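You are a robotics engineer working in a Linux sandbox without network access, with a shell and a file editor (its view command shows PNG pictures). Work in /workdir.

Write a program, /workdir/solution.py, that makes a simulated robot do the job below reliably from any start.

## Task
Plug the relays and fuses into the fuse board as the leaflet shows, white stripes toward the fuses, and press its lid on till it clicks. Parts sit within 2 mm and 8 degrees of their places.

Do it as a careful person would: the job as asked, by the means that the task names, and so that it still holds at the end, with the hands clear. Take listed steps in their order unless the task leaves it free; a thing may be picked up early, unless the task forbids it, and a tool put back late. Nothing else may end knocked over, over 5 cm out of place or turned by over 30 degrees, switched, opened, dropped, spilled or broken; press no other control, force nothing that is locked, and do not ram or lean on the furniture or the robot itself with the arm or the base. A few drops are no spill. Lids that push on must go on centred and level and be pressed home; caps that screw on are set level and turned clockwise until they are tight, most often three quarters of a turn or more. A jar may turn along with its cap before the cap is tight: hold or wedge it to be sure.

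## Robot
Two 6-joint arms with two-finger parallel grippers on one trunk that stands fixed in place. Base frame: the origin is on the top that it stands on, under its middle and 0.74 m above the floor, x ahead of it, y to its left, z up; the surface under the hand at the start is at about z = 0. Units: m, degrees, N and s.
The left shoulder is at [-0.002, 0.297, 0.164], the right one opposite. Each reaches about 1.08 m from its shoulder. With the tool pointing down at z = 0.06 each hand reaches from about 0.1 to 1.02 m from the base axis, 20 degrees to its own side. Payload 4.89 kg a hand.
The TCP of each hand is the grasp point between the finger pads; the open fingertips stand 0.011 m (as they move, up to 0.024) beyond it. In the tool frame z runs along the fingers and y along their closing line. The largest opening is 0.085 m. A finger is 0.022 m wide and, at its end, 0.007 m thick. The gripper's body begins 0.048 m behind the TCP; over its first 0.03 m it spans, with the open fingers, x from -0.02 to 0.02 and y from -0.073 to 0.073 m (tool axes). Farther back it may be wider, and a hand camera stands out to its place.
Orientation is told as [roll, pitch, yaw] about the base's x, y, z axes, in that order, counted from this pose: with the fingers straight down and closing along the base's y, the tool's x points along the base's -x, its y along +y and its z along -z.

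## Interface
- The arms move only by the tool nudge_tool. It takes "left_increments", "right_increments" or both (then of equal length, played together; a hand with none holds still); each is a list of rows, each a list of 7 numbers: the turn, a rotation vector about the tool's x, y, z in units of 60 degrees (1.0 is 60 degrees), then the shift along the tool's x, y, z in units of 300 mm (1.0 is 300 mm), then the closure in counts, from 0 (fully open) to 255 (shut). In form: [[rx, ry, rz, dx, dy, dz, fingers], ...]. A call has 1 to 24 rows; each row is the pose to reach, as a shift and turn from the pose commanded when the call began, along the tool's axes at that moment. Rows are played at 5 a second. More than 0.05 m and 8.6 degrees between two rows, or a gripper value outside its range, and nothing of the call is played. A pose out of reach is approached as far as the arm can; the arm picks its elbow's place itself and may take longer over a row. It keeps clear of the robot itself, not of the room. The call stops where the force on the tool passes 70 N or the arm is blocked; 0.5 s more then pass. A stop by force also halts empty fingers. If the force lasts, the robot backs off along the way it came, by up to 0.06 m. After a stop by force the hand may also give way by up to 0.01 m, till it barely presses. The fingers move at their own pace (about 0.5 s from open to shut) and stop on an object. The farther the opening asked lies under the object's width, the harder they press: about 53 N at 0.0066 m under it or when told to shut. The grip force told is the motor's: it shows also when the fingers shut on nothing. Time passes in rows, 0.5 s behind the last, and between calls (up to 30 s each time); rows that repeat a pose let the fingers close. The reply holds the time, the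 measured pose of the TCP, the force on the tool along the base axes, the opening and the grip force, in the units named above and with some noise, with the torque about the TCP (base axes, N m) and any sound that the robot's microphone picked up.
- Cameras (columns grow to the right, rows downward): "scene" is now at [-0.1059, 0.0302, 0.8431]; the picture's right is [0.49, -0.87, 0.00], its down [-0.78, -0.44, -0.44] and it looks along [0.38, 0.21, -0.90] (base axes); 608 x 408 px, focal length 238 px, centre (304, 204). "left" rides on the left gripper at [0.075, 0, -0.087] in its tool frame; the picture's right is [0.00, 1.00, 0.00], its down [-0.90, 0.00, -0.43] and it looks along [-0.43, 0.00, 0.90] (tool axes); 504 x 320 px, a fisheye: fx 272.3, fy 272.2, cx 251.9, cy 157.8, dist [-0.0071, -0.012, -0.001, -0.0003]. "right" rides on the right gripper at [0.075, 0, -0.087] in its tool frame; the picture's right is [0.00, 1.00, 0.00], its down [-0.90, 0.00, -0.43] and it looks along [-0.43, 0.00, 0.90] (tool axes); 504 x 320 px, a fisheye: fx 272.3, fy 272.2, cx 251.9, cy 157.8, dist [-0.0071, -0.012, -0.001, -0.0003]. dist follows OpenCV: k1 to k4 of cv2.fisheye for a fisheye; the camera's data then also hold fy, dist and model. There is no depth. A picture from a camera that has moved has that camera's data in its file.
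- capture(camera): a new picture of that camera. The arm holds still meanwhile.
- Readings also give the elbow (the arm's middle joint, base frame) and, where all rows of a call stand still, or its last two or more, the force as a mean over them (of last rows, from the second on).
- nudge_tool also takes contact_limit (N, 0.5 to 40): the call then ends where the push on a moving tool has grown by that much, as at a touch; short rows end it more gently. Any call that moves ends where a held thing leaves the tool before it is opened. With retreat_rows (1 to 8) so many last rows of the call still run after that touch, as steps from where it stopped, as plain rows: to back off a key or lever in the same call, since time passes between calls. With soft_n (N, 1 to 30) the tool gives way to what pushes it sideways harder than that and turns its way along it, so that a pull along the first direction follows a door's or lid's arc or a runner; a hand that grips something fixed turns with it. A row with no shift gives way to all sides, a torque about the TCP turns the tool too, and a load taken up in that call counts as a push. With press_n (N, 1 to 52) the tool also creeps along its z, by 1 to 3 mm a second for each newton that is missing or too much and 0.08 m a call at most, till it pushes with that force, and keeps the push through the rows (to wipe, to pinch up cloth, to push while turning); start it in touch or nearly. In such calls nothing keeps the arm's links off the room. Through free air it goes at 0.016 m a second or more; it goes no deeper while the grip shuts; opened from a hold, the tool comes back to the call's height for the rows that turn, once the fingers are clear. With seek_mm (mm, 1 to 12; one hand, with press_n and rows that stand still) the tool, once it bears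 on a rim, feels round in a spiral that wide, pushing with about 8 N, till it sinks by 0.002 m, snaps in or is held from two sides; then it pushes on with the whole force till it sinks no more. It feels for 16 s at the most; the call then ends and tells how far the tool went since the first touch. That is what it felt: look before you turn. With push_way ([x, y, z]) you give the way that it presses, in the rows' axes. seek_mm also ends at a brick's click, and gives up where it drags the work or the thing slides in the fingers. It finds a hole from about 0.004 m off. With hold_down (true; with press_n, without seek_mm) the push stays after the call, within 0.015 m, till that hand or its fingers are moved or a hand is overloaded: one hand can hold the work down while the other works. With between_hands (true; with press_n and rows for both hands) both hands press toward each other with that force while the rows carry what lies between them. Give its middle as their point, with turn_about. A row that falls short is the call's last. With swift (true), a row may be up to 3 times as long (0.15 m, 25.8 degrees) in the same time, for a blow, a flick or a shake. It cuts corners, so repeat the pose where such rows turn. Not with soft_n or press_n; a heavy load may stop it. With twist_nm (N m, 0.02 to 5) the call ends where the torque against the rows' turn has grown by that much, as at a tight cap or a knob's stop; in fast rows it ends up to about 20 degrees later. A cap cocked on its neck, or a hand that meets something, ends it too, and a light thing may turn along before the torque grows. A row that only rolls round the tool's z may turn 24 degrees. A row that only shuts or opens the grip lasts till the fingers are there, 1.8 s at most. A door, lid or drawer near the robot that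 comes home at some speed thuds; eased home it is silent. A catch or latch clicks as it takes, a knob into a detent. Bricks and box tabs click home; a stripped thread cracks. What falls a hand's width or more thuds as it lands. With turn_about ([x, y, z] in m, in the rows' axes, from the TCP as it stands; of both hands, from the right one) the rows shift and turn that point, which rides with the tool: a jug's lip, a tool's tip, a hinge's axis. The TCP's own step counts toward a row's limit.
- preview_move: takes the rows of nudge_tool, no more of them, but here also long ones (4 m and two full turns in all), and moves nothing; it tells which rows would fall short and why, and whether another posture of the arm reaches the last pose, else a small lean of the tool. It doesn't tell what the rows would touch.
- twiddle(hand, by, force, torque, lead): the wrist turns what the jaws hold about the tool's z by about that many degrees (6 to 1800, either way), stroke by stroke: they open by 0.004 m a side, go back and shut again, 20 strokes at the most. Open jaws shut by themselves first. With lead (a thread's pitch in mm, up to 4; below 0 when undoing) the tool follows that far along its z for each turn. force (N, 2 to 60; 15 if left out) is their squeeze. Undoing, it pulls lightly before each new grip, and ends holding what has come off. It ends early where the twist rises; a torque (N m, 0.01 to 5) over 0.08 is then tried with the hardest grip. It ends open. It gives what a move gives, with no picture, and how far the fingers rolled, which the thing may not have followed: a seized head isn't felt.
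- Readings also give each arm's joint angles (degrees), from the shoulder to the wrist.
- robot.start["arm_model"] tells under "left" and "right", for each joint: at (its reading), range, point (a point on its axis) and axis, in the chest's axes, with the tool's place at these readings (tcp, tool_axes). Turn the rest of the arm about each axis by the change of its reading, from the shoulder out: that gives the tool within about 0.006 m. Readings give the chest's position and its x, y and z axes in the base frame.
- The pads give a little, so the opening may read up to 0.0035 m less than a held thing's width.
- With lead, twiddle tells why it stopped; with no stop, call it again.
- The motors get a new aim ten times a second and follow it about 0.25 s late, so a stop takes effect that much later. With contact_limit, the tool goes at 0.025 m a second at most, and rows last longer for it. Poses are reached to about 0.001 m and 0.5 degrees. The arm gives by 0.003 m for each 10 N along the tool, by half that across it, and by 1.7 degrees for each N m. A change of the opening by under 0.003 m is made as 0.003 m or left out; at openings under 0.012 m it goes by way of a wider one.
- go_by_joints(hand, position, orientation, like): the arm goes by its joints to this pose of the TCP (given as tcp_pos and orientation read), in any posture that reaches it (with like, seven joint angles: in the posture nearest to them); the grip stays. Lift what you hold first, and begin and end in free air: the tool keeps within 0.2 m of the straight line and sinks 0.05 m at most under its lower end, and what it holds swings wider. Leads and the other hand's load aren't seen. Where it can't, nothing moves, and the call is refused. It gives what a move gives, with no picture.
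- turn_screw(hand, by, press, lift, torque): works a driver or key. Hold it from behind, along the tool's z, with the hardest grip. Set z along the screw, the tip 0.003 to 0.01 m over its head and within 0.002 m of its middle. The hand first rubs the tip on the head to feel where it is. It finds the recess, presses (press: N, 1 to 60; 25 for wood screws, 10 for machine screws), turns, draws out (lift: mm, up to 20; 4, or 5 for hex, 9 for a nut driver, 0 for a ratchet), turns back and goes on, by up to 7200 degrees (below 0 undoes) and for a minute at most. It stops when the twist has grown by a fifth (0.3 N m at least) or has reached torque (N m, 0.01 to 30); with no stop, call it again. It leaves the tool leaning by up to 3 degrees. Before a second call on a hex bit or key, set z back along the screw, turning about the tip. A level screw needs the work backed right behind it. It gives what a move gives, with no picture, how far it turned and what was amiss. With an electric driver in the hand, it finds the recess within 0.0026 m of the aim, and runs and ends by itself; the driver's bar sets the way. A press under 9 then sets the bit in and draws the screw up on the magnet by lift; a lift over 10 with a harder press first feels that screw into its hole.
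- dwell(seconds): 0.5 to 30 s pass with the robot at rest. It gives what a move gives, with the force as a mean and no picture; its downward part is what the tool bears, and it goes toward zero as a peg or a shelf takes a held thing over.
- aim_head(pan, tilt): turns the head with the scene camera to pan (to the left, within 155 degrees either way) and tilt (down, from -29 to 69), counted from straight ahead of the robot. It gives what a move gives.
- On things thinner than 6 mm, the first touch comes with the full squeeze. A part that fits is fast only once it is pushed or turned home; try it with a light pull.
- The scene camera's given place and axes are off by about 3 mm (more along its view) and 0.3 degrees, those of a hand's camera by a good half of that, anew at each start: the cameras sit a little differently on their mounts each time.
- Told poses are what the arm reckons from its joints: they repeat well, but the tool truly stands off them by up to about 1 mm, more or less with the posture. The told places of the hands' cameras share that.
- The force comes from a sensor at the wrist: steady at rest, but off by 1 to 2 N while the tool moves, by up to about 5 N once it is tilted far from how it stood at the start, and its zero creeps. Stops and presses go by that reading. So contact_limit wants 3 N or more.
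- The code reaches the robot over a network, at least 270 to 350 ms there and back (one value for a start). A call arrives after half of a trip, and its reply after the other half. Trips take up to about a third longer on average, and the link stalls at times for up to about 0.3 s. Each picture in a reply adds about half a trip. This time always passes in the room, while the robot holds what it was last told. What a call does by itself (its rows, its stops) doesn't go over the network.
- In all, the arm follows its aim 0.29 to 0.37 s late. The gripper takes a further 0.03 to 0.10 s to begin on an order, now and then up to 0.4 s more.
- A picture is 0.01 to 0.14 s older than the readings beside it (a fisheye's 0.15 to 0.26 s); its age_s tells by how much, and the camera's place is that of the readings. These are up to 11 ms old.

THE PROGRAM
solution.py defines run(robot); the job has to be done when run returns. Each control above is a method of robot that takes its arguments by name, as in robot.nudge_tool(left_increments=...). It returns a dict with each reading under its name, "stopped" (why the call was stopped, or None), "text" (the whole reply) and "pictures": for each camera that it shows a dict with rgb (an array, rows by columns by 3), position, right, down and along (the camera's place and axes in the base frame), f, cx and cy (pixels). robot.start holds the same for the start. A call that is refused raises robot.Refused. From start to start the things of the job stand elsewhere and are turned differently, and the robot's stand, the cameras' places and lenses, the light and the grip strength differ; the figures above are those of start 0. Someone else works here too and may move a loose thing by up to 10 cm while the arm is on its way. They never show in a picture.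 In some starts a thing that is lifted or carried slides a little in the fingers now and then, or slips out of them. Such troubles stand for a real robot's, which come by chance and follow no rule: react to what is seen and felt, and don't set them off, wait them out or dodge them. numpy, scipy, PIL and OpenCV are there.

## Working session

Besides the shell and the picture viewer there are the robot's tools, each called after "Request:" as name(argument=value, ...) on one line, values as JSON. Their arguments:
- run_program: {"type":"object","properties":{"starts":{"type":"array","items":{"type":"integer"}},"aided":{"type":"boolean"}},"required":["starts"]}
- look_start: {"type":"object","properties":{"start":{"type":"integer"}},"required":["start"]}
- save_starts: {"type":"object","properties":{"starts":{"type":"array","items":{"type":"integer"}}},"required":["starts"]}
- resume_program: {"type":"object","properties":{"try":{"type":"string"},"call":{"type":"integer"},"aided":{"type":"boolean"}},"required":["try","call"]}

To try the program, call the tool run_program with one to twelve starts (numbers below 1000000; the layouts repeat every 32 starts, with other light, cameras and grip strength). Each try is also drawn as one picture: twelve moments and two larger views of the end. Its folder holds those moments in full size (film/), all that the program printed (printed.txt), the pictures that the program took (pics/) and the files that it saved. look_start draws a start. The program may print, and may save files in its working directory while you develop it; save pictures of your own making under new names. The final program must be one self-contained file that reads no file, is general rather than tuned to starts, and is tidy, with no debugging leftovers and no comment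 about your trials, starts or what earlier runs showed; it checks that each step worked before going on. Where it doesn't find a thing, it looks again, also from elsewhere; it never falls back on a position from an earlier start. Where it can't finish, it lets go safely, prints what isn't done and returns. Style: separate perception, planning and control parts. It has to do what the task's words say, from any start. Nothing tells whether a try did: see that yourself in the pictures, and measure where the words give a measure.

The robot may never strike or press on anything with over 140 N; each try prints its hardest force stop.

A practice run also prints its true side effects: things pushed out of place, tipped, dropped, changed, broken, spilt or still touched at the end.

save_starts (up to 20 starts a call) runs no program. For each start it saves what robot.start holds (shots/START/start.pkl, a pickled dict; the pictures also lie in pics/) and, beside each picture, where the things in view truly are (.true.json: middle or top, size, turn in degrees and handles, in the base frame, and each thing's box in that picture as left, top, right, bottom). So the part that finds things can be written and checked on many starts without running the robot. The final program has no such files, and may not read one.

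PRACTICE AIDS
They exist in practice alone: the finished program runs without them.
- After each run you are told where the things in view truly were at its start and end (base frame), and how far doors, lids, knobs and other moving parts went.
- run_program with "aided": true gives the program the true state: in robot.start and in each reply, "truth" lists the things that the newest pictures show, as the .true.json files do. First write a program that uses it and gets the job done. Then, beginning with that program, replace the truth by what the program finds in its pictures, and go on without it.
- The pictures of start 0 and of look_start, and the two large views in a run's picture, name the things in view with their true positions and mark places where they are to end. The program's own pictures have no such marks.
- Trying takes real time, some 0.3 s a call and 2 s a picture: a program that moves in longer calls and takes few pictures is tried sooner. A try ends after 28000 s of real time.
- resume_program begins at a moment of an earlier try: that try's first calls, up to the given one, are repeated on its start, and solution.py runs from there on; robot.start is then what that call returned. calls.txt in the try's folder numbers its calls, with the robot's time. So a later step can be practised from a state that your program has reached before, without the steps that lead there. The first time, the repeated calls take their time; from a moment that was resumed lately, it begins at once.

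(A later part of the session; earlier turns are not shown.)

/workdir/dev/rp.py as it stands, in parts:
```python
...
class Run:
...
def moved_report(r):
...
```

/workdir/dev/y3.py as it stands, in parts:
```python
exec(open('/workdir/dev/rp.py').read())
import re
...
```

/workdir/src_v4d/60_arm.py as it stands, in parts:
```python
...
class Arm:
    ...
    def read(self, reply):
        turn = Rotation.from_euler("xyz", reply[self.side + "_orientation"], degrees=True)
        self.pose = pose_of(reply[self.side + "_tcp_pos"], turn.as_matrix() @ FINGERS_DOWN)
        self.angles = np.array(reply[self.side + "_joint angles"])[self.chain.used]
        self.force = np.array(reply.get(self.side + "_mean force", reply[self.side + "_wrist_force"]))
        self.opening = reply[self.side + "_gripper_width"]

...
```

```bash
cd /workdir; cat src/50_plan.py src/60_arm.py
```

```text
# ----------------------------------------------------------------------------
# Planning: the arm's kinematics, clearances, routes and grips
# ----------------------------------------------------------------------------

READY = np.array([50.0, 0, 100, 100, 90, 50])
CRUISE = 0.085
SIDES = (turned(x=90), turned(x=-90), turned(y=90), turned(y=-90))
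ACROSS = [turned(z=quarter) for quarter in (0, 90, 180, 270)] + [turned(y=90), turned(y=-90)]
MAST_FOOT = Box(np.eye(4), np.array([-0.05, -0.03, 0]), np.array([0.08, 0.03, 0.115]))
MAST_DISC = Box(np.eye(4), np.array([-0.048, -0.048, 0]), np.array([0.048, 0.048, 0.04]))


class Chain:
    """One arm's six joints, as the robot describes them."""

    def __init__(self, start, side):
        model = {key: np.array(value, float) for key, value in start["arm_model"][side].items()}
        chest = pose_of(start["chest position"], np.transpose(start["chest axes"]))
        self.used = model["axis"].any(1)
        self.zero, self.range = model["at"][self.used], model["range"][self.used]
        self.points = carry(chest, model["point"][self.used])
        self.axes = unit(model["axis"][self.used] @ chest[:3, :3].T)
        self.tool = chest @ pose_of(model["tcp"], Rotation.from_matrix(model["tool_axes"].T).as_matrix())

    def links(self, angles):
        """The tool's pose, and a point on each joint's axis and its direction."""
        motion, points, axes = np.eye(4), [], []
        for point, axis, angle in zip(self.points, self.axes, angles - self.zero):
            points.append(carry(motion, point))
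            axes.append(motion[:3, :3] @ axis)
            motion = motion @ shifted(*point) @ turned(*axis * angle) @ shifted(*-point)
        return motion @ self.tool, np.array(points), np.array(axes)

    def solve(self, pose, angles=READY):
        """The angles that give this pose with the elbow up and the wrist high and unflipped, or None."""
        for _ in range(40):
            tool, points, axes = self.links(angles)
            miss = np.r_[pose[:3, 3] - tool[:3, 3], cv2.Rodrigues(pose[:3, :3] @ tool[:3, :3].T)[0].ravel()]
            if np.abs(miss).max() < 1e-4:
                angles = np.r_[angles[:5], (angles[5] + 180) % 360 - 180]
                within = np.all((angles > self.range[:, 0] + 4) & (angles < self.range[:, 1] - 4))
                return angles if within and 15 < angles[4] < 165 and points[3, 2] > 0.14 else None
            slopes = np.vstack([np.cross(axes, tool[:3, 3] - points).T, axes.T])
            change = np.degrees(np.linalg.solve(slopes.T @ slopes + 1e-5 * np.eye(6), slopes.T @ miss))
            angles = angles + change * min(1, 20 / np.abs(change).max())
        return None

    def path(self, start, end, fineness=1):
        """Angles on the way from start to end, near enough to each other for a row each."""
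        count = 1
        while True:
            steps = np.linspace(start, end, count + 1)
            poses = [self.links(angles)[0] for angles in steps]
            if all(rows_between(a, b, fineness) == 1 for a, b in zip(poses, poses[1:])):
                return list(steps[1:])
            count += 1 + count // 4

    def spheres(self, angles):
        """Middles and radii of spheres that hold the arm's links, the hand's body and its camera."""
        tool, (_, shoulder, elbow, wrist, bend, flange), _ = self.links(angles)
        across = unit(bend - wrist)
        limbs = [(shoulder, elbow + 0.13 * across, 0.06), (elbow + 0.13 * across, elbow, 0.06), (elbow, wrist, 0.045),
                 (wrist - 0.015 * across, bend, 0.043), (bend, flange, 0.043),
                 (flange, carry(tool, (0, 0, -0.115)), 0.042),
                 (carry(tool, (0.03, 0, -0.12)), carry(tool, (0.075, 0, -0.1)), 0.027)]
        return (np.vstack([np.linspace(a, b, 8) for a, b, _ in limbs]), np.repeat([r for _, _, r in limbs], 8))


def rows_between(a, b, fineness=1):
    distance, angle = gap_between(a, b)
    return max(1, math.ceil(fineness * max(distance / 0.045, angle / 8)))


def straight(start, end, count):
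    """Poses on the straight line from start to end."""
    step = step_between(start, end)
    return [start @ stepped(step * share) for share in np.arange(1, count + 1) / count]


def hand_points(opening, load=None):
    """Points that fill the fingers and the part they hold, in the tool's axes."""
    points = [box.points(0.006 if index < 4 else 0.016) for index, box in enumerate(finger_boxes(opening))]
    if load is not None:
        points.append(load.bounds().points(0.015))
    return np.vstack(points)


def clearances(chain, angles, hand, obstacles):
    """How far the arm at these angles, with these points of its hand, keeps off the bench and each box."""
    points, radii = chain.spheres(angles)
    points = np.vstack([points, carry(chain.links(angles)[0], hand)])
    radii = np.r_[radii, np.zeros(len(hand))]
    return np.array([(points[:, 2] - radii).min()] + [(box.distance(points) - radii).min() for box in obstacles])


def is_clear(chain, angles, hand, obstacles, least=0.0):
    return angles is not None and (clearances(chain, angles, hand, obstacles) > least).all()


def robot_boxes(base):
    """Boxes round the mast and round the parked arm, which stands opposite this base."""
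    return [Box(np.eye(4), np.array([-0.1, -0.03, 0]), np.array([0, 0.03, 0.25])),
            Box(shifted(base[0], -base[1]), np.array([-0.26, -0.1, 0]), np.array([0.06, 0.1, 0.35]))]


def lifted(pose, hand):
    """The pose, raised till the hand and its load are above all that lies on the bench."""
    return shifted(z=max(0, CRUISE - carry(pose, hand)[:, 2].min())) @ pose


def detours(start, end, rise):
    """Poses above the middle of the bench by way of which to go from start to end, the shortest way first."""
    height = max(start[2, 3], end[2, 3]) + rise
    places = grid_of((0.1, -0.18, height), (0.28, 0.24, height), 0.06)
    lengths = np.linalg.norm(places - start[:3, 3], axis=1) + np.linalg.norm(places - end[:3, 3], axis=1)
    turns = [straight(start, end, 2)[0], end, start]
    return [pose_of(place, turn[:3, :3]) for place in places[lengths.argsort()[:16]] for turn in turns]


def routes(chain, start, goal, hand, obstacles):
    """Clear paths of poses from start to goal: up, across and down; the direct one, then ever higher detours."""
    above = lifted(start, hand), lifted(goal, hand)
    ends = [chain.solve(pose) for pose in (start, *above, goal)]
    if any(angles is None for angles in ends):
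        return
    least = np.minimum(clearances(chain, ends[0], hand, obstacles) - 2 * MM, 0)

    def along(stops, fineness=1):
        return [angles for a, b in zip(stops, stops[1:]) if np.abs(a - b).max() > 0.05
                for angles in chain.path(a, b, fineness)]

    def passes(stops):
        return all(is_clear(chain, angles, hand, obstacles, least) for angles in stops) and all(
            is_clear(chain, angles, hand, obstacles, least) for angles in along(stops, 2))

    if not (passes(ends[:2]) and passes(ends[2:])):
        return
    for rise in (None, 0.0, 0.07, 0.16):
        ways = [[]] if rise is None else ([chain.solve(pose)] for pose in detours(*above, rise))
        way = next((way for way in ways if passes([ends[1], *way, ends[2]])), None)
        if way is not None:
            yield [chain.links(angles)[0] for angles in along(ends[:2] + way + ends[2:])][:-1] + [goal]


def above(part):
    """The part's pose, shifted along its most upright axis till fingers that held it would be clear of it."""
    up = nearest_axis(part.pose[2, :3])
    return part.pose @ shifted(*up * (part.grip.span(up) + 0.006))


def hovering(part):
    """The part just before it comes down where it is."""
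    return replace(part, pose=shifted(z=2 * MM) @ part.pose)


def hold_on(shape, lean, side):
    """The tool's pose on a part: across its x, leaning about it, with the camera on the one side."""
    floor = {RELAY: 8 * MM, LARGE_FUSE: 5 * MM, SMALL_FUSE: 2.5 * MM, HANDLE: 3 * MM}[shape]
    aside = np.clip(lean / 30, -1, 1) * max(0, 8 * MM - shape.width / 2)
    tool = (shifted(z=(floor + shape.height) / 2) @ turned(x=lean) @ shifted(y=aside)
            @ turned(z=90 * side) @ pose_of(axes=FINGERS_DOWN))
    lowest = carry(tool, [(x, 0, fingertip(shape.length)) for x in (-0.011, 0.011)])[:, 2].min()
    return tool @ shifted(z=(floor - lowest) / tool[2, 2])


def holds_on(part, base):
    """Ways to hold a standing part, the best first: upright, with the camera toward the arm's base."""
    seat = shifted(z=LID.height) if part.shape == LID else np.eye(4)
    near = -1 if carry(inverse(part.pose), base)[1] > 0 else 1
    ways = sorted(itertools.product((0, 8, -8, 16, -16, 24, -24, 32, -32), (near, -near)),
                  key=lambda way: abs(way[0]) + 28 * (way[1] != near))
    return [seat @ hold_on(part.grip, lean, side) for lean, side in ways]


def holds_between(part, attitude):
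    """Ways to hold a fallen part, both as it lies and in this attitude: the plain ones first, by their lean.

    The fingers keep off what it lies on. In the new attitude they may come down just before the part does.
    """
    shape, ups = part.shape, np.array([part.pose[2, :3], attitude[2, :3]])
    floors = (corners_of(shape.low, shape.high) @ ups.T).min(0) + [0.5 * MM, -1.5 * MM]
    body, holds = grid_of(shape.low, shape.high, 2 * MM), []
    for across, lean in itertools.product(ACROSS, range(-180, 180, 15)):
        tool = shifted(*shape.middle) @ across @ turned(x=lean) @ turned(z=90) @ pose_of(axes=FINGERS_DOWN)
        tool, width = shifted(z=-shape.pins / 2 * abs(tool[2, 1])) @ tool, part.width_in(tool)
        if (ups @ tool[:3, 2]).max() > -0.45 or np.abs(ups @ tool[:3, 1]).max() > 0.5:
            continue
        for offset in ((0, 0, 5), (8, 0, 5), (-8, 0, 5), (0, 0, -5.5)):
            pads = Box(tool @ shifted(*np.array(offset) * MM), (-0.011, -width / 2, -0.038), (0.011, width / 2, 0))
            for up, floor in zip(ups, floors):
                pads = pads.at(shifted(*up * max(0, floor - (pads.points(1.0) @ up).min())))
            if (pads.distance(body) <= 0).mean() > 0.18:
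                unusual = (offset != (0, 0, 5)) + abs(tool[2, 1])
                holds.append((unusual + (ups @ tool[:3, 2]).max(), pads.pose @ shifted(z=-fingertip(width))))
    return [hold for _, hold in sorted(holds, key=lambda rated: rated[0])]


def resting(shape, attitude):
    """The pose in which a part rests on the origin in this attitude."""
    pose = attitude @ shifted(*-shape.middle)
    return shifted(z=-Part(shape, "", pose).foot) @ pose


def view_pose(point, yaw, distance, lean=0.0):
    """The tool's pose from which its camera sees this point well, from about this far under the TCP."""
    return shifted(*point) @ turned(z=yaw) @ pose_of(axes=FINGERS_DOWN) @ turned(y=lean) @ shifted(-0.015, 0, -distance)


def views_of(point, yaws, distance):
    """Poses from which to look at a point, the best first."""
    return [view_pose(point, yaw, distance + extra, lean)
            for extra in (0, 0.04) for lean in (0, 15, -15, 28, -28) for yaw in yaws]


class World:
    """What is known to stand where."""

    def __init__(self):
        self.poses = {}
        self.loose = []
        self.seated = []

    def pose_of(self, thing):
        if thing not in self.poses:
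            raise Trouble("it is nowhere to be seen")
        return self.poses[thing]

    def seat(self, part):
        """Notes that the part is home."""
        if part.shape == LID:
            self.poses[LID] = part.pose
        else:
            self.seated.append(part)

    def free_places(self, bases):
        """Level poses, away from the arms' bases, at which there is room to set a part down; the roomiest first."""
        boxes = self.obstacles() + [BOARD.box(self.pose_of(BOARD)).grown(0.03)]
        spots = [*grid_of((0.06, -0.28, 0), (0.34, 0.28, 0), 0.07),
                 *(carry(self.poses[block], block.shape.height * UP) for block in BLOCKS if block in self.poses)]
        patch = grid_of((-0.03, -0.03, 0.003), (0.03, 0.03, 0.003), 0.01)
        spots = [spot for spot in spots if all(box.distance(spot + patch).min() > 0 for box in boxes)]
        spots += list(carry(self.pose_of(LID), [(0, y, LID.height) for y in (-0.07, 0.07)]))
        spots = sorted(away_from(bases, np.array(spots), 0.19),
                       key=lambda spot: -min(box.distance(spot + 0.06 * UP) for box in boxes))
        return [level_pose(*spot, yaw) for spot in spots[:8] for yaw in range(0, 360, 45)]

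    def screens(self, but=None):
        """Boxes round the relays and fuses."""
        return [part.box().grown(MM) for part in self.loose + self.seated if part is not but]

    def obstacles(self, but=None):
        """Boxes round all that the arm has to keep off, but for one part. The lid is handled above the low things."""
        def placed(boxes):
            return [box.at(self.poses[thing]) for thing in boxes if thing in self.poses for box in boxes[thing]]

        here, slope = np.eye(4), LEAFLET_FACE[3] - LEAFLET_FACE[0]
        face = shifted(LEAFLET_FACE[0, 0]) @ turned(y=np.degrees(np.arctan2(slope[0], slope[2])))
        tall = placed({WALL: [Box(here, (-2, -1, -1), (2, 0.005, 2))],
                       LEAFLET: [Box(face, (0, -0.21, 0), (0.1, 0.21, np.linalg.norm(slope))).grown(0.015)]})
        low = placed({BOARD: [BOARD.box(here), *BOARD_FITTINGS], **{block: [block.shape.box(here)] for block in BLOCKS},
                      LID: [LID.box(here).grown((0.004, 0.004, 0)), HANDLE.box(shifted(z=LID.height)).grown(0.006)]})
        if but is not None and but.shape == LID:
            return [MAST_FOOT, *tall]
        return [MAST_FOOT, MAST_DISC, *tall, *low, *self.screens(but)]

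    def solids(self):
        """Boxes that hide what lies behind them."""
        return [box.grown(-MM) for box in self.obstacles()]

# ----------------------------------------------------------------------------
# Control: one arm
# ----------------------------------------------------------------------------

WIDE_OPEN = 0.085
GIVE = 0.37 * MM  # of the arm, for each newton along the tool
FOLDED = np.array([50.0, 0, 25, 25, 90, 50])
PARKED = np.array([90.0, 0, 25, 25, 90, 90])


class Arm:
    """Moves one arm, and keeps what is known of it: its readings, its aim, its load and its camera."""

    def __init__(self, robot, side):
        self.robot, self.side = robot, side
        self.chain = Chain(robot.start, side)
        self.base, self.home = self.chain.points[0], self.chain.links(READY)[0]
        self.inward = 90 if side == "right" else -90
        self.read(robot.start)
        self.aim, self.closure = self.pose, 0.0
        self.load, self.origin, self.clicked = None, None, False
        self.mount = inverse(self.pose) @ View(robot.start["pictures"][side]).pose
        self.board = None

    def read(self, reply):
        turn = Rotation.from_euler("xyz", reply[self.side + "_orientation"], degrees=True)
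        self.pose = pose_of(reply[self.side + "_tcp_pos"], turn.as_matrix() @ FINGERS_DOWN)
        self.angles = np.array(reply[self.side + "_joint angles"])[self.chain.used]
        self.force = np.array(reply.get(self.side + "_mean force", reply[self.side + "_wrist_force"]))
        self.opening = reply[self.side + "_gripper_width"]

    @property
    def height(self):
        return self.pose[2, 3]

    def rows(self, poses):
        """The rows for these poses. Turns are counted on past a half turn."""
        steps = [np.zeros(6)]
        for pose in poses:
            step = step_between(self.aim, pose)
            other = np.r_[step[:3], step[3:] - 360 * unit(step[3:])]
            steps.append(min(step, other, key=lambda step: np.linalg.norm(step - steps[-1])))
        return {self.side + "_increments": [[*map(float, np.r_[step[3:] / 60, step[:3] / 0.3]), self.closure]
                                            for step in steps[1:]]}

    def play(self, poses, **options):
        """Plays one call's rows and gives the reply."""
        reply = self.robot.nudge_tool(**self.rows(poses), **options)
        self.read(reply)
        self.clicked |= any(line.startswith("heard") and ("snap" in line or "click" in line)
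                            for line in reply["text"].splitlines())
        self.aim = self.pose if reply["stopped"] or "press_n" in options else poses[-1]
        return reply

    def follow(self, poses, **options):
        """Goes along the poses through free air and comes to rest."""
        poses = poses + poses[-1:] * 2
        for first in range(0, len(poses), 24):
            stopped = self.play(poses[first:first + 24], **options)["stopped"]
            distance, angle = gap_between(self.aim, self.pose)
            if stopped or distance > 0.006 or angle > 2:
                self.aim = self.pose
                raise Trouble(stopped) if stopped else FellShort(f"the {self.side} arm fell short")
        self.aim = self.aim @ stepped(0.3 * step_between(self.aim, self.pose))

    def slide(self, goal, pace=0.045, **options):
        """Goes straight to the goal, by at most `pace` a row."""
        count = max(rows_between(self.aim, goal), math.ceil(gap_between(self.aim, goal)[0] / pace))
        self.follow(straight(self.aim, goal, count), **options)

    def rise(self, height, pace=0.045):
        self.slide(shifted(z=height) @ self.aim, pace)

    def settle(self, goal, **options):
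        """Goes to the goal and takes out what is left of the miss across."""
        self.slide(goal, **options)
        for _ in range(2):
            miss = goal[:3, 3] - self.pose[:3, 3]
            trace("settle", miss * 1e3)
            if np.abs(miss[:2]).max() < 0.65 * MM:
                break
            self.play([shifted(*0.7 * miss[:2]) @ self.aim] * 2)

    def swing(self, *stops):
        """Goes through these joint angles."""
        start = self.chain.solve(self.aim, self.angles)
        stops = [self.angles if start is None else start, *stops]
        self.follow([self.chain.links(angles)[0] for a, b in zip(stops, stops[1:]) for angles in self.chain.path(a, b)])

    def reaches(self, poses):
        """Whether the robot expects to get along these poses without meeting itself."""
        some = poses[::-1][::math.ceil(len(poses) / 24)][::-1]
        try:
            return "every row is in reach" in self.robot.preview_move(**self.rows(some))["text"]
        except self.robot.Refused:
            return False

    def set_opening(self, opening):
        closure = float(np.clip(255 * (1 - opening / WIDE_OPEN), 0, 255))
        if closure != self.closure:
            self.closure = closure
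            self.play([self.aim] * 3)

    def holds(self):
        return self.closure == 255 and self.opening > 0.003

    def look(self):
        """A picture from the hand's camera, in which the fingers screen what is behind them."""
        picture = self.robot.capture(camera=self.side)["pictures"][self.side]
        return View(picture, self.pose @ self.mount,
                    [box.grown(MM).at(self.pose) for box in finger_boxes(self.opening)])

    def stow(self):
        """Folds the arm away over the things on the bench. One that points outward is first turned straight ahead."""
        self.rise(max(0, 0.42 - self.aim[2, 3]))
        turn = max(self.angles[0], 0)
        self.swing(np.r_[turn, self.angles[1:5], turn], np.r_[turn, FOLDED[1:5], turn], PARKED)

    def push(self, height, force=0.0):
        """Bears down so as to press with this force if the tool comes to a stop at this height."""
        below = shifted(z=height - force * GIVE - self.aim[2, 3]) @ self.aim
        self.play(straight(self.aim, below, math.ceil(gap_between(self.aim, below)[0] / 0.002 + 1e-6)) + [below] * 2)
        trace("push", round(force), round((self.height - height) * 1e3, 1), self.force, self.clicked)

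    def alight(self, goal):
        """Comes down to the goal, at which the fingers or the load may just touch what is under them."""
        self.settle(shifted(z=0.003) @ goal, pace=0.008, contact_limit=10)
        self.push(goal[2, 3], 2)
        self.ease()

    def lower(self):
        """Goes down till the load bears on something."""
        if self.force[2] < 4:
            self.play(straight(self.aim, shifted(z=-min(self.height, 0.4)) @ self.aim, 12), contact_limit=4)
        self.ease()

    def seek(self, force):
        """Feels round for the hole on whose rim the load bears, and pushes it in."""
        self.ease()
        self.play([self.aim] * 2, press_n=force, seek_mm=4, push_way=list(map(float, -UP @ self.aim[:3, :3])))
        trace("seek", self.pose[:3, 3] * 1e3, self.force, self.clicked)

    def ease(self):
        """Takes the push off."""
        self.play([shifted(z=self.height - self.aim[2, 3]) @ self.aim] * 3)

    def stands_pull(self):
        """Whether the load stays put under a light pull."""
        height = self.height
        self.push(height, -5)
        fast = self.height - height < 0.8 * MM
        self.ease()
        return fast
```

```bash
cd /workdir; cat runs/041_start155/trace.txt | cut -c1-200 | tail -150
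```

```text
[383] push 12 -4.000 [0.02 0.37 0.48] False
[384] push 2 -0.700 [0.4  0.17 0.1 ] False
[394] sweep 0.863
[394] box 0.843
[394] sweep 0.870
[394] box 0.921
[394] sweep 0.845
[394] box 1.000
[394] sweep 0.845
[394] box 1.000
[394] sweep 0.870
[394] box 0.921
[394] sweep 0.982
[403] measure blue [ 1.22 -1.77 12.7   0.    0.   -0.11] 0.434 0.180
[410] locate [ 125.97 -264.9 ] -10.156 0.898
[410] scores [0.95 0.01 0.   0.   0.01 1.   0.   0.89]
[410] parts [('red', 19, -10), ('yellow', 19, -10), ('blue', 19, -10)]
[431] patch [  95. -265.   23.] 1.721
[444] stray 1.551
[444] free, level 1.551 1.498
[444] lies [  96.58 -261.33   22.45] [ 0.  1. -0.]
[448] transfer [ 350.8  -280.      4.45] [0. 1. 0.] 0.0000
[448] hold blue 0.0001 -98.662
[451] measure blue [-0.06 -0.    0.07  0.   -0.35  0.  ] 0.699 0.753
[452] settle [-0.19 -0.28  0.28]
[453] push 2 -0.500 [0.06 0.05 0.34] False
[458] REPLY nudge_tool stopped in row 17 (left hand): the held thing left the tool; the commanded pose is now the measured one ['stopped in row 17 (left hand): the held thing left the tool; the comman
[458] TROUBLE stopped in row 17 (left hand): the held thing left the tool; the commanded pose is now the measured one
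[464] sweep 0.762
[464] box 0.787
[464] sweep 0.894
[464] box 1.000
[464] sweep 0.870
[464] box 0.900
[464] sweep 0.870
[464] box 0.900
[464] sweep 0.894
[464] box 1.000
[471] measure blue [ 0.14 -1.6  12.7  -0.    0.   -0.23] 0.379 0.177
[478] locate [ 125.77 -264.63] -10.271 0.671
[478] scores [0.91 0.   0.   0.   0.02 1.   0.   0.89]
[478] parts [('red', 19, -10), ('yellow', 19, -10), ('blue', 19, -10)]
[499] patch [ 320. -295.    4.] 1.529
[512] stray 1.530
[512] free, level 1.523 1.514
[512] lies [ 315.93 -294.2     4.45] [ 0. -1. -0.]
[514] transfer [  92.87 -277.98   18.  ] [0. 0. 1.] 45.000
[514] hold blue 45.000 174.710
[518] measure blue [-0.94  0.   -0.07 -0.    0.18  0.  ] 0.530 0.837
[519] settle [ 0.47 -0.3   0.19]
[520] push 2 -0.300 [ 1.07 -0.56  1.07] False
[525] REPLY nudge_tool stopped in row 6 (left hand): the held thing left the tool; the commanded pose is now the measured one ['stopped in row 6 (left hand): the held thing left the tool; the commande
[525] TROUBLE stopped in row 6 (left hand): the held thing left the tool; the commanded pose is now the measured one
[536] sweep 0.864
[536] box 0.852
[536] sweep 0.853
[536] box 1.000
[536] sweep 0.896
[536] box 0.889
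[536] sweep 0.896
[536] box 0.889
[536] sweep 0.853
[536] box 1.000
[548] measure blue [ 1.4  -1.45 12.7   0.    0.   -0.34] 0.399 0.181
[555] locate [ 125.8  -264.62] -10.329 0.782
[555] scores [0.93 0.   0.   0.   0.02 1.   0.   0.94]
[555] parts [('red', 19, -10), ('yellow', 19, -10), ('blue', 19, -10)]
[576] patch [ 305. -290.    4.] 1.388
[589] stray 1.577
[589] free, level 1.565 1.494
[589] lies [ 305.59 -289.55    4.45] [-0. -1. -0.]
[591] transfer [  92.88 -277.94   18.  ] [-0.  0.  1.] 45.001
[591] hold blue 45.000 166.731
[595] measure blue [ 0.24  0.   -0.12 -0.    0.21  0.  ] 0.578 0.830
[596] settle [ 0.26  0.21 -0.21]
[597] push 2 -0.700 [ 0.73 -0.7   1.17] False
[603] slide -0.500 0.783
[604] settle [ 0.36  0.09 -0.06]
[605] push 12 -4.700 [ 1.09 -0.51  2.59] False
[606] push 2 0.200 [ 0.73 -0.77  4.96] False
[609] lies [  92.88 -277.94   28.8 ] [-0.  0.  1.]
[610] hold blue 0.0011 -100.329
[613] measure blue [-0.03 -0.2  -0.   -0.   -0.    0.01] 0.627 0.774
[614] settle [ 0.22 -0.33 -0.02]
[619] slide 0.500 0.769
[620] settle [-0.5  -0.35  0.71]
[621] push 12 -3.100 [-0.27  0.29  4.6 ] False
[622] push 22 -4.100 [ 1.21  1.33 11.62] False
[623] push 18 0.500 [-0.05  4.26 20.73] True
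[627] measure blue [ 0.93 -0.39 -0.   -0.    0.   -0.09] 0.795 0.796
[627] SEATED large 60 A fuse 4
[627] step the small 15 A fuse
[628] hold blue 0.0011 -100.329
[631] measure blue [ 0.2  -1.1  -0.   -0.   -0.   -0.01] 0.714 0.766
[632] settle [ 0.14 -0.14 -0.04]
[637] slide 1.000 0.598
[638] settle [-0.05  0.18 -0.42]
[639] push 12 -2.200 [-0.45  2.52  6.84] False
[640] push 22 -4.300 [-0.83  3.26 11.15] True
[644] measure blue [ 0.35  0.02  0.   -0.    0.    0.32] 0.857 0.705
[644] SEATED small 15 A fuse 0
[644] step the small 10 A fuse
[792] TROUBLE the arm can't get a grip on it
[797] sweep 0.854
[797] box 0.972
[797] sweep 0.854
[797] box 0.934
[797] sweep 0.866
[797] box 1.000
[797] sweep 0.866
[797] box 1.000
[797] sweep 0.854
[797] box 0.934
[797] sweep 0.978
[806] measure red [ 0.24  0.23  0.93 -0.    0.    0.04] 0.272 0.183
[813] locate [ 125.85 -264.69] -10.303 0.817
[813] scores [0.96 0.   0.   0.   0.   1.   0.   0.  ]
[813] parts [('red', 19, -10), ('yellow', 19, -10)]
[869] measure red [-0.07 -0.52  0.   -0.    0.    0.39] 0.702 0.783
[939] hold red 32.001 79.696
[942] TROUBLE the left arm fell short
[949] sweep 0.861
[949] box 0.843
[949] sweep 0.870
[949] box 0.908
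[949] sweep 0.846
[949] box 1.000
[949] sweep 0.846
[949] box 1.000
[949] sweep 0.870
[949] box 0.908
[949] sweep 0.975
Traceback (most recent call last):
  File "solution.py", line 1933, in run
    _run(_Recorder(robot))
    ~~~~^^^^^^^^^^^^^^^^^^
  File "solution.py", line 1900, in run
    Job(robot).run()
    ~~~~~~~~~~~~~~^^
  File "solution.py", line 1895, in run
    filled += [self.attempt(f"the {socket.name}", self.fill, socket) for socket in sockets]
               ~~~~~~~~~~~~^^^^^^^^^^^^^^^^^^^^^^^^^^^^^^^^^^^^^^^^^
  File "solution.py", line 1874, in attempt
    step(*arguments)
    ~~~~^^^^^^^^^^^^
  File "solution.py", line 1966, in fill
    raise SystemError('enough')
SystemError: enough

real 2253 s
```

```bash
cd /workdir; grep -n "locate\|TROUBLE\|step\|SEATED" runs/041_start155/trace.txt | cut -c1-160 | head -80; ls runs/041_start155; sed -n 1,60p dev/rp.py; cat dev/tail.py
```

```text
1:[0] step the job
2:[6] step looking over the bench
16:[8] step the START relay
23:[29] locate [ 79.52 153.66] -57.297 0.728
36:[48] SEATED START relay 0
37:[48] step the FAN relay
47:[66] SEATED FAN relay 0
48:[66] step the PUMP relay
53:[75] TROUBLE injected
66:[96] locate [ 79.11 153.77] -57.405 0.754
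79:[121] SEATED PUMP relay 1
80:[121] step the HORN relay
92:[141] SEATED HORN relay 0
93:[141] step looking over the bench
105:[146] step the large 40 A fuse
112:[167] locate [ 131.26 -241.64] -8.332 0.964
124:[185] SEATED large 40 A fuse 0
125:[185] step the large 30 A fuse
136:[204] SEATED large 30 A fuse 0
137:[204] step the large 50 A fuse
148:[223] SEATED large 50 A fuse 0
149:[223] step the large 20 A fuse
159:[241] SEATED large 20 A fuse 0
160:[241] step the large 60 A fuse
166:[251] TROUBLE injected
179:[272] locate [ 131.72 -241.81] -8.224 0.936
222:[376] TROUBLE it does not click home
240:[410] locate [ 125.97 -264.9 ] -10.156 0.898
253:[458] TROUBLE stopped in row 17 (left hand): the held thing left the tool; the commanded pose is now the measured one
265:[478] locate [ 125.77 -264.63] -10.271 0.671
278:[525] TROUBLE stopped in row 6 (left hand): the held thing left the tool; the commanded pose is now the measured one
290:[555] locate [ 125.8  -264.62] -10.329 0.782
316:[627] SEATED large 60 A fuse 4
317:[627] step the small 15 A fuse
326:[644] SEATED small 15 A fuse 0
327:[644] step the small 10 A fuse
328:[792] TROUBLE the arm can't get a grip on it
341:[813] locate [ 125.85 -264.69] -10.303 0.817
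346:[942] TROUBLE the left arm fell short
369:    step(*arguments)
calls.txt
film
film.png
log.pkl
pics
printed.txt
solution.py
trace.txt
exec(open('/workdir/dev/lib.py').read())
class Run:
    def __init__(s,name):
        s.dir=sorted(glob.glob('/workdir/runs/'+name+'*'))[0]; s.start,s.log=load(s.dir+'/log.pkl')
        s.trace=open(s.dir+'/trace.txt').read().split('\n')
        s.mount={}; s.board={}
        for side in ('left','right'):
            s.mount[side]=inverse(s.state(-1,side)[0])@View(s.start['pictures'][side]).pose
        cache=s.dir+'/cal.pkl'
        if os.path.exists(cache): s.mount,s.board=load(cache); return
        b=None
        for l in s.trace:
            if ' calibrate [' in l:
                i=int(l[1:l.index(']')]); cs=[j for j in s.caps() if j<i]; side=s.log[cs[-1]][1]['camera']
                if side in s.board: continue
                if b is None: b=find_things(s.view([j for j in cs if s.log[j][1]["camera"]=="scene"][0]),BASES,None,True)[BOARD]
                vs=[s.view(j) for j in cs[-4:] if s.log[j][1]['camera']==side]
                top,c,sup=calibrate(vs,b); s.mount[side]=s.mount[side]@c; s.board[side]=top; b=top@shifted(z=-.04)
        pickle.dump((s.mount,s.board),open(cache,'wb'))
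    def caps(s): return [i for i,(n,k,r) in enumerate(s.log) if n=='capture']
    def state(s,i,side):
        r=[r for n,k,r in s.log[:i+1] if isinstance(r,dict) and side+'_tcp_pos' in r]; r=r[-1] if r else s.start
        return pose_of(r[side+'_tcp_pos'],Rotation.from_euler('xyz',r[side+'_orientation'],degrees=True).as_matrix()@FINGERS_DOWN),r[side+'_gripper_width']
    def view(s,i):
        n,k,r=s.log[i]; c=k['camera']; p=dict(r['pictures'][c]); p['rgb']=cv2.imdecode(p['rgb'],1)
        if c=='scene': return View(p)
        pose,op=s.state(i,c); v=View(p,pose@s.mount[c],[b.grown(MM).at(pose) for b in finger_boxes(op)]); v.tool=pose; v.opening=op; return v
def crop(v,box,sc=2,gain=1.3):
    im=(255*(v.rgb[box[1]:box[3],box[0]:box[2],::-1]/255)**(1/gain)).astype(np.uint8)
    return cv2.resize(im,None,fx=sc,fy=sc,interpolation=cv2.INTER_CUBIC)[::-1,::-1].copy()
def held_report(r):
    out=[]
    for i in r.caps():
        n,k,rep=r.log[i]
        if k['camera']=='scene' or 'truth' not in rep: continue
        tool,op=r.state(i,k['camera'])
        st=[x for _,_,x in r.log[:i] if isinstance(x,dict) and k['camera']+'_finger_force' in x][-1]
        if st[k['camera']+'_finger_force']<20: continue
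        if not rep['truth']: continue
        t=min(rep['truth'],key=lambda t:np.linalg.norm(np.array(t['centre'])-tool[:3,3]))
        out.append((i,t['name'],carry(inverse(tool),t['centre'])*1e3,t.get('tilt'),round(tilt_of(tool@pose_of(axes=FINGERS_DOWN)))))
    return out
def moved_report(r):
    last={}
    for i in r.caps():
        for t in r.log[i][2].get('truth',[]):
            if 'block' in t['name'] or 'leaflet' in t['name'] or 'tray' in t['name'] or 'lid' in t['name']:
                c=np.array(t['centre'])
                if t['name'] in last and np.linalg.norm(c-last[t['name']][0])>0.0025 and c[2]<0.035+0.2*('leaflet' in t['name']): print('  moved',i,t['name'],last[t['name']],c,t['yaw'])
                last[t['name']]=(c,t['yaw'],i)

def truth_parts(r,i):
    out=[]
    for t in r.log[i][2].get('truth',[]):
        w=t['name'].split()
        if w[-1] not in('relay','fuse'): continue
        shape=RELAY if w[-1]=='relay' else LARGE_FUSE if w[0]=='large' else SMALL_FUSE
        c=t['centre']; out.append(Part(shape,w[-2],level_pose(c[0],c[1],c[2]-(shape.height+shape.pins)/2+shape.pins,t['yaw']+90)))
    return out


# ---- development harness
import pickle, time, traceback
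np.set_printoptions(precision=2, suppress=True, linewidth=200)
_LOG = []
_OUT = []
def trace(*what):
    _OUT.append('[%d] ' % len(_LOG) + ' '.join('%.3f' % w if isinstance(w, (float, np.floating)) and abs(w) > 0.1 else '%.4f' % w if isinstance(w, (float, np.floating)) else str(w) for w in what))
class _Recorder:
    def __init__(self, robot):
        self.robot, self.start, self.Refused = robot, robot.start, robot.Refused
    def __getattr__(self, name):
        def call(**kw):
            began = time.time()
            try:
                reply = getattr(self.robot, name)(**kw)
            except self.Refused as e:
                _LOG.append((name, kw, str(e))); trace('REFUSED', name, str(e)[:200]); raise
            kept = dict(reply, real=time.time() - began, clock=began)
            if kept.get('pictures'):
                kept['pictures'] = {c: dict(p, rgb=cv2.imencode('.png', p['rgb'])[1]) for c, p in kept['pictures'].items()}
            _LOG.append((name, kw, kept))
            tail = reply['text'].split('head pan')[-1].split('\n')[1:] if 'head pan' in reply['text'] else []
            tail = [l for l in tail if not l.startswith('stops so far')]
            if reply['stopped'] or (tail and tail != ['heard: snap']): trace('REPLY', name, reply['stopped'], tail)
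            return reply
        return call
_run = run
def run(robot):
    began = time.time()
    try:
        _run(_Recorder(robot))
    except Exception:
        _OUT.append(traceback.format_exc()); print(traceback.format_exc()[-300:])
    finally:
        pickle.dump((robot.start, _LOG), open('log.pkl', 'wb'))
        open('trace.txt', 'w').write('\n'.join(_OUT) + '\nreal %.0f s\n' % (time.time() - began))
```

```bash
cd /workdir; sed -n '640,700p;860,960p' runs/041_start155/calls.txt | cut -c1-220
```

```text
640 1175.3 s nudge_tool
641 1176.8 s nudge_tool
642 1178.6 s nudge_tool
643 1180.5 s nudge_tool
644 1180.8 s capture
645 1181.5 s preview_move
646 1181.9 s preview_move
647 1182.3 s preview_move
648 1182.7 s preview_move
649 1183.2 s preview_move
650 1183.5 s preview_move
651 1184.0 s preview_move
652 1184.4 s preview_move
653 1184.8 s preview_move
654 1185.2 s preview_move
655 1185.6 s preview_move
656 1186.1 s preview_move
657 1186.5 s preview_move
658 1186.9 s preview_move
659 1187.3 s preview_move
660 1187.7 s preview_move
661 1188.2 s preview_move
662 1188.6 s preview_move
663 1189.0 s preview_move
664 1189.4 s preview_move
665 1189.8 s preview_move
666 1190.2 s preview_move
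667 1190.6 s preview_move
668 1191.0 s preview_move
669 1191.5 s preview_move
670 1191.8 s preview_move
671 1192.2 s preview_move
672 1192.7 s preview_move
673 1193.3 s preview_move
674 1193.8 s preview_move
675 1194.3 s preview_move
676 1194.8 s preview_move
677 1195.3 s preview_move
678 1195.7 s preview_move
679 1196.1 s preview_move
680 1196.5 s preview_move
681 1197.0 s preview_move
682 1197.4 s preview_move
683 1197.8 s preview_move
684 1198.3 s preview_move
685 1198.9 s preview_move
686 1199.4 s preview_move
687 1200.0 s preview_move
688 1200.5 s preview_move
689 1201.0 s preview_move
690 1201.6 s preview_move
691 1202.1 s preview_move
692 1202.6 s preview_move
693 1203.2 s preview_move
694 1203.7 s preview_move
695 1204.2 s preview_move
696 1204.8 s preview_move
697 1205.3 s preview_move
698 1205.8 s preview_move
699 1206.3 s preview_move
700 1206.9 s preview_move
860 1325.7 s preview_move
861 1326.1 s preview_move
862 1326.5 s preview_move
863 1326.9 s preview_move
864 1327.3 s preview_move
865 1327.8 s preview_move
866 1330.7 s nudge_tool
867 1331.0 s capture
868 1331.6 s preview_move
869 1332.1 s preview_move
870 1332.5 s preview_move
871 1332.9 s preview_move
872 1333.3 s preview_move
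873 1333.8 s preview_move
874 1334.2 s preview_move
875 1334.5 s preview_move
876 1334.9 s preview_move
877 1335.4 s preview_move
878 1335.8 s preview_move
879 1336.2 s preview_move
880 1336.6 s preview_move
881 1337.0 s preview_move
882 1337.4 s preview_move
883 1337.8 s preview_move
884 1338.2 s preview_move
885 1338.6 s preview_move
886 1339.0 s preview_move
887 1339.4 s preview_move
888 1339.8 s preview_move
889 1340.2 s preview_move
890 1340.7 s preview_move
891 1341.2 s preview_move
892 1341.6 s preview_move
893 1342.0 s preview_move
894 1342.4 s preview_move
895 1342.8 s preview_move
896 1343.2 s preview_move
897 1343.7 s preview_move
898 1344.2 s preview_move
899 1344.7 s preview_move
900 1345.2 s preview_move
901 1345.7 s preview_move
902 1346.2 s preview_move
903 1346.6 s preview_move
904 1347.0 s preview_move
905 1347.4 s preview_move
906 1347.8 s preview_move
907 1348.2 s preview_move
908 1348.6 s preview_move
909 1349.1 s preview_move
910 1349.6 s preview_move
911 1350.1 s preview_move
912 1350.6 s preview_move
913 1351.1 s preview_move
914 1351.6 s preview_move
915 1352.2 s preview_move
916 1352.8 s preview_move
917 1353.3 s preview_move
918 1353.8 s preview_move
919 1354.3 s preview_move
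920 1354.8 s preview_move
921 1355.4 s preview_move
922 1355.9 s preview_move
923 1356.4 s preview_move
924 1356.9 s preview_move
925 1357.4 s preview_move
926 1358.0 s preview_move
927 1358.5 s preview_move
928 1359.0 s preview_move
929 1359.5 s preview_move
930 1360.0 s preview_move
931 1360.5 s preview_move
932 1361.1 s preview_move
933 1361.6 s preview_move
934 1362.1 s preview_move
935 1362.6 s preview_move
936 1363.1 s preview_move
937 1363.7 s preview_move
938 1364.2 s preview_move
939 1364.7 s preview_move
940 1366.7 s nudge_tool
941 1372.4 s nudge_tool
942 1373.6 s nudge_tool
943 1375.3 s nudge_tool
944 1377.5 s nudge_tool
945 1377.9 s preview_move
946 1382.0 s nudge_tool
947 1387.4 s nudge_tool
948 1389.2 s aim_head
949 1389.6 s capture
```

```bash
cd /workdir; cat dev/lib.py; cat > tmp/a155.py <<'EOF'
exec(open('/workdir/dev/rp.py').read())
r=Run('041_start155')
moved_report(r)
from collections import Counter
import re
c=Counter()
for i in range(644,942):
    n,k,rep=r.log[i]
    if n=='preview_move':
        t=rep if isinstance(rep,str) else rep['text']
        t=re.sub(r'[-\d.]+','#',t)
        c[(list(k)[0],t[:400])]+=1
for k,v in c.most_common(12): print(v,k)
for i in (644,645,646,700,780,938,939,940,941):
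    n,k,rep=r.log[i]; print(i,n,(rep if isinstance(rep,str) else rep['text'])[:900]); print()
EOF
python tmp/a155.py; sed -n 200,240p runs/041_start155/trace.txt
```

```text
import glob,pickle,sys,os
_src=''.join(open(f).read() for f in sorted(glob.glob('/workdir/src/*.py')))
exec(compile(_src,'all','exec'))
np.set_printoptions(precision=3,suppress=True,linewidth=170)
def load(p): return pickle.load(open(p,'rb'))
def pic(p):
    d=load(p if p.endswith('.pkl') else p+'.pkl'); return list(d['pictures'].values())[0]
def draw(view,edges,pose,sc=4,box=None,gain=1.3):
    e=edges.where(view.in_sight(carry(pose,edges.point))); px=view.pixels(carry(pose,e.point))
    if box is None:
        lo=np.maximum(px.min(0).astype(int)-15,0); hi=px.max(0).astype(int)+15
    else: lo,hi=np.array(box[:2]),np.array(box[2:])
    im=(255*(view.rgb[lo[1]:hi[1],lo[0]:hi[0],::-1]/255)**(1/gain)).astype(np.uint8)
    im=cv2.resize(im,None,fx=sc,fy=sc,interpolation=cv2.INTER_CUBIC)
    for p in ((px-lo+0.5)*sc-0.5): cv2.circle(im,(int(round(p[0]*16)),int(round(p[1]*16))),14,(255,0,255),-1,cv2.LINE_AA,4)
    return im[::-1,::-1].copy() if view.bend is not None else im
def sheet(ims,cols,path,size=None):
    h=max(i.shape[0] for i in ims); w=max(i.shape[1] for i in ims)
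    if size: w,h=size; ims=[cv2.resize(i,None,fx=min(w/i.shape[1],h/i.shape[0])*.999,fy=min(w/i.shape[1],h/i.shape[0])*.999,interpolation=cv2.INTER_AREA) for i in ims]
    ims=[np.pad(i,((0,h-i.shape[0]),(0,w-i.shape[1]),(0,0))) for i in ims]
    while len(ims)%cols: ims.append(ims[0]*0)
    cv2.imwrite(path,np.vstack([np.hstack(ims[i:i+cols]) for i in range(0,len(ims),cols)]))
BASES=[shifted(0.06,0.42),shifted(0.06,-0.42)]
  moved 354 fuse block (array([ 0.132, -0.242,  0.009]), -98.0, 340) [ 0.126 -0.265  0.009] -100.0
54 ('left_increments', 'left hand would fall short: row #, #, #, # (row #: the arm would meet the other arm; short by # m and # degrees; no clear posture reaches the last pose from here)')
40 ('left_increments', 'left hand would fall short: row #, #, #, #, # (row #: the arm would meet the other arm; short by # m and # degrees; no clear posture reaches the last pose from here)')
24 ('left_increments', 'left hand would fall short: row #, #, # (row #: the arm would meet the other arm; short by # m and # degrees; no clear posture reaches the last pose from here)')
21 ('left_increments', 'left hand would fall short: row #, # (row #: the arm would meet the other arm; short by # m and # degrees; no clear posture reaches the last pose from here)')
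20 ('left_increments', 'left hand would fall short: row #, #, #, #, #, # (row #: the arm would meet the other arm; short by # m and # degrees; no clear posture reaches the last pose from here)')
16 ('left_increments', "left hand would fall short: row #, #, # (row #: the arm would meet the robot's body; short by # m and # degrees; no clear posture reaches the last pose from here)")
11 ('left_increments', 'every row is in reach')
10 ('left_increments', 'left hand would fall short: row #, #, #, #, #, #, # (row #: the arm would meet the other arm; short by # m and # degrees; no clear posture reaches the last pose from here)')
9 ('left_increments', 'left hand would fall short: row # (row #: the arm would meet the other arm; short by # m and # degrees; no clear posture reaches the last pose from here; it does with the tool turned by [#, #, #] degrees about the base axes)')
9 ('left_increments', 'left hand would fall short: row # (row #: the arm would meet the other arm; short by # m and # degrees; another posture of the arm reaches the last pose)')
8 ('left_increments', "left hand would fall short: row #, #, # (row #: the arm would meet the robot's body; short by # m and # degrees; no clear posture reaches the last pose from here; it does with the tool turned by [#, #, #] degrees about the base axes)")
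8 ('left_increments', "left hand would fall short: row #, # (row #: the arm would meet the robot's body; short by # m and # degrees; no clear posture reaches the last pose from here)")
644 preview_move left hand would fall short: row 7, 8, 9, 10 (row 7: the arm would meet the other arm; short by 0.022 m and 1.0 degrees; no clear posture reaches the last pose from here)

645 preview_move left hand would fall short: row 8, 9, 10, 11 (row 8: the arm would meet the other arm; short by 0.023 m and 1.0 degrees; no clear posture reaches the last pose from here)

646 preview_move left hand would fall short: row 9, 10, 11, 12 (row 9: the arm would meet the other arm; short by 0.023 m and 1.0 degrees; no clear posture reaches the last pose from here)

700 preview_move left hand would fall short: row 9, 10, 11, 12, 13, 14 (row 9: the arm would meet the other arm; short by 0.006 m and 4.0 degrees; no clear posture reaches the last pose from here)

780 preview_move left hand would fall short: row 9, 10, 11, 12, 13, 14 (row 9: the arm would meet the other arm; short by 0.017 m and 13.0 degrees; no clear posture reaches the last pose from here)

938 preview_move every row is in reach

939 nudge_tool time: 1366.7
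left_tcp_pos: [0.085, -0.3121, 0.1018]
left_orientation: [-0.2, -14.7, -66.2]
left_wrist_force: [0.2, 0.0, 0.7]
left_mean force: [0.32, -0.04, 0.78]
left_torque: [0.01, 0.03, 0.05]
left_gripper_width: 0.0316
left_finger_force: 0.0
left_joint angles: [78.5, 33.3, 0.0, 88.8, 136.6, 92.9, 11.9]
left_elbow: [0.1, 0.19, 0.5189]
right_tcp_pos: [-0.076, -0.1538, 0.7012]
right_orientation: [0.0, -0.1, 0.1]
right_wrist_force: [-0.9, -0.4, 0.9]
right_mean force: [-0.83, -0.29, 0.67]
right_torque: [0.06, -0.14, -0.03]
right_gripper_width: 0.0853
right_finger_force: 0.0
right_joint angles: [90.5, -0.1, 0.0, 25.5, 25.4, 90.1, 90.4]
right_elbow: [0.053, -0.4209, 0.5889]
left joints allow a turn about the tool's z of: [0.0, 0.0]
chest position: [0.0001, 0.0002, 0.1641]
chest axes: [[1.0, 0.0, 0.0], [0.0, 1.0, 0.0], [0.0, 0.0, 1.0]]
head pan, tilt: [20.1, 62.1]

940 nudge_tool time: 1372.4
left_tcp_pos: [0.0882, -0.309, 0.0937]
left_orientation: [0.2, 31.9, 78.9]
left_wrist_force: [0.8, -0.2, 1.7]
left_torque: [0.15, 0.09, -0.02]
left_gripper_width: 0.0316
left_finger_force: 0.1
left_joint angles: [72.1, 31.7, 0.0, 102.7, 162.8, 74.9, 154.8]
left_elbow: [0.1221, 0.206, 0.5259]
left hand out of reach, approached as far as the arm can: row 24 (row 24: the arm would meet the robot's body; short by 0.006 m and 0.0 degrees)
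right_tcp_pos: [-0.076, -0.1538, 0.7011]
right_orientation: [0.0, -0.1, 0.1]
right_wrist_force: [-0.7, -0.3, 0.9]
right_torque: [0.06, -0.12, -0.03]
right_gripper_width: 0.0853
right_finger_force: 0.0
right_joint angles: [90.5, -0.1, 0.0, 25.5, 25.4, 90.1, 90.4]
right_elbow: [0.053, -0.4209, 0.5889]
left joints allow a turn about the tool's z of: [330.0, -20.0]
chest position: [0.0001, 0.0002, 0.1641]
chest axes: [[1.0, 0.0, 0.0], [0.0, 1.0, 0.0

941 nudge_tool time: 1373.6
left_tcp_pos: [0.0882, -0.3088, 0.0936]
left_orientation: [0.2, 31.9, 78.8]
left_wrist_force: [0.8, -0.4, 1.6]
left_torque: [0.17, 0.08, -0.02]
left_gripper_width: 0.0316
left_finger_force: 0.0
left_joint angles: [72.1, 31.6, 0.0, 102.7, 162.9, 74.9, 154.7]
left_elbow: [0.1221, 0.206, 0.5259]
left hand out of reach, approached as far as the arm can: row 1 (row 1: the arm would meet the robot's body; short by 0.023 m and 0.0 degrees)
right_tcp_pos: [-0.076, -0.1538, 0.7012]
right_orientation: [0.0, -0.1, 0.1]
right_wrist_force: [-0.5, -0.2, 0.7]
right_torque: [0.04, -0.08, -0.02]
right_gripper_width: 0.0853
right_finger_force: 0.0
right_joint angles: [90.5, -0.1, 0.0, 25.5, 25.4, 90.1, 90.4]
right_elbow: [0.053, -0.4209, 0.5889]
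left joints allow a turn about the tool's z of: [330.0, -20.0]
chest position: [0.0001, 0.0002, 0.1641]
chest axes: [[1.0, 0.0, 0.0], [0.0, 1.0, 0.0]

[341] slide -0.500 0.486
[342] settle [-0.33 -0.07 -0.19]
[343] push 12 1.000 [-0.7   1.53 15.07] False
[344] push 22 -0.200 [-1.18  2.21 18.89] False
[346] seek [  98.6 -236.2   58.6] [ 0.94 -0.22  9.66] False
[347] push 2 0.500 [ 1.97  2.58 12.33] False
[350] lies [  99.31 -256.32   28.8 ] [ 0. -0.  1.]
[351] hold blue 0.0017 -98.224
[355] measure blue [-1.82 -0.86 -0.    0.   -0.   -0.44] 0.542 0.650
[357] settle [-0.42 -0.71  1.38]
[358] settle [0.38 0.79 1.48]
[364] slide 4.500 0.486
[365] settle [ 0.81 -0.36  0.21]
[366] settle [-0.49  0.44  0.31]
[367] push 12 0.700 [-1.    2.33 13.25] False
[368] push 22 -2.200 [-1.18  3.17 17.48] False
[369] push 18 1.800 [-1.51  1.11 24.32] False
[370] push 28 -3.000 [-0.36  2.89 24.5 ] False
[371] push 38 -4.900 [-1.61  4.84 26.68] False
[372] push 48 -5.000 [-3.63  6.35 37.88] False
[373] push 56 -5.100 [-4.57  7.47 43.9 ] False
[375] push -5 2.000 [ 0.53  0.06 -0.35] False
[376] TROUBLE it does not click home
[380] slide -3.000 0.462
[381] settle [0.68 0.25 0.3 ]
[382] settle [-0.12 -0.05  0.2 ]
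[383] push 12 -4.000 [0.02 0.37 0.48] False
[384] push 2 -0.700 [0.4  0.17 0.1 ] False
[394] sweep 0.863
[394] box 0.843
[394] sweep 0.870
[394] box 0.921
[394] sweep 0.845
[394] box 1.000
[394] sweep 0.845
[394] box 1.000
[394] sweep 0.870
[394] box 0.921
[394] sweep 0.982
[403] measure blue [ 1.22 -1.77 12.7   0.    0.   -0.11] 0.434 0.180
[410] locate [ 125.97 -264.9 ] -10.156 0.898
```

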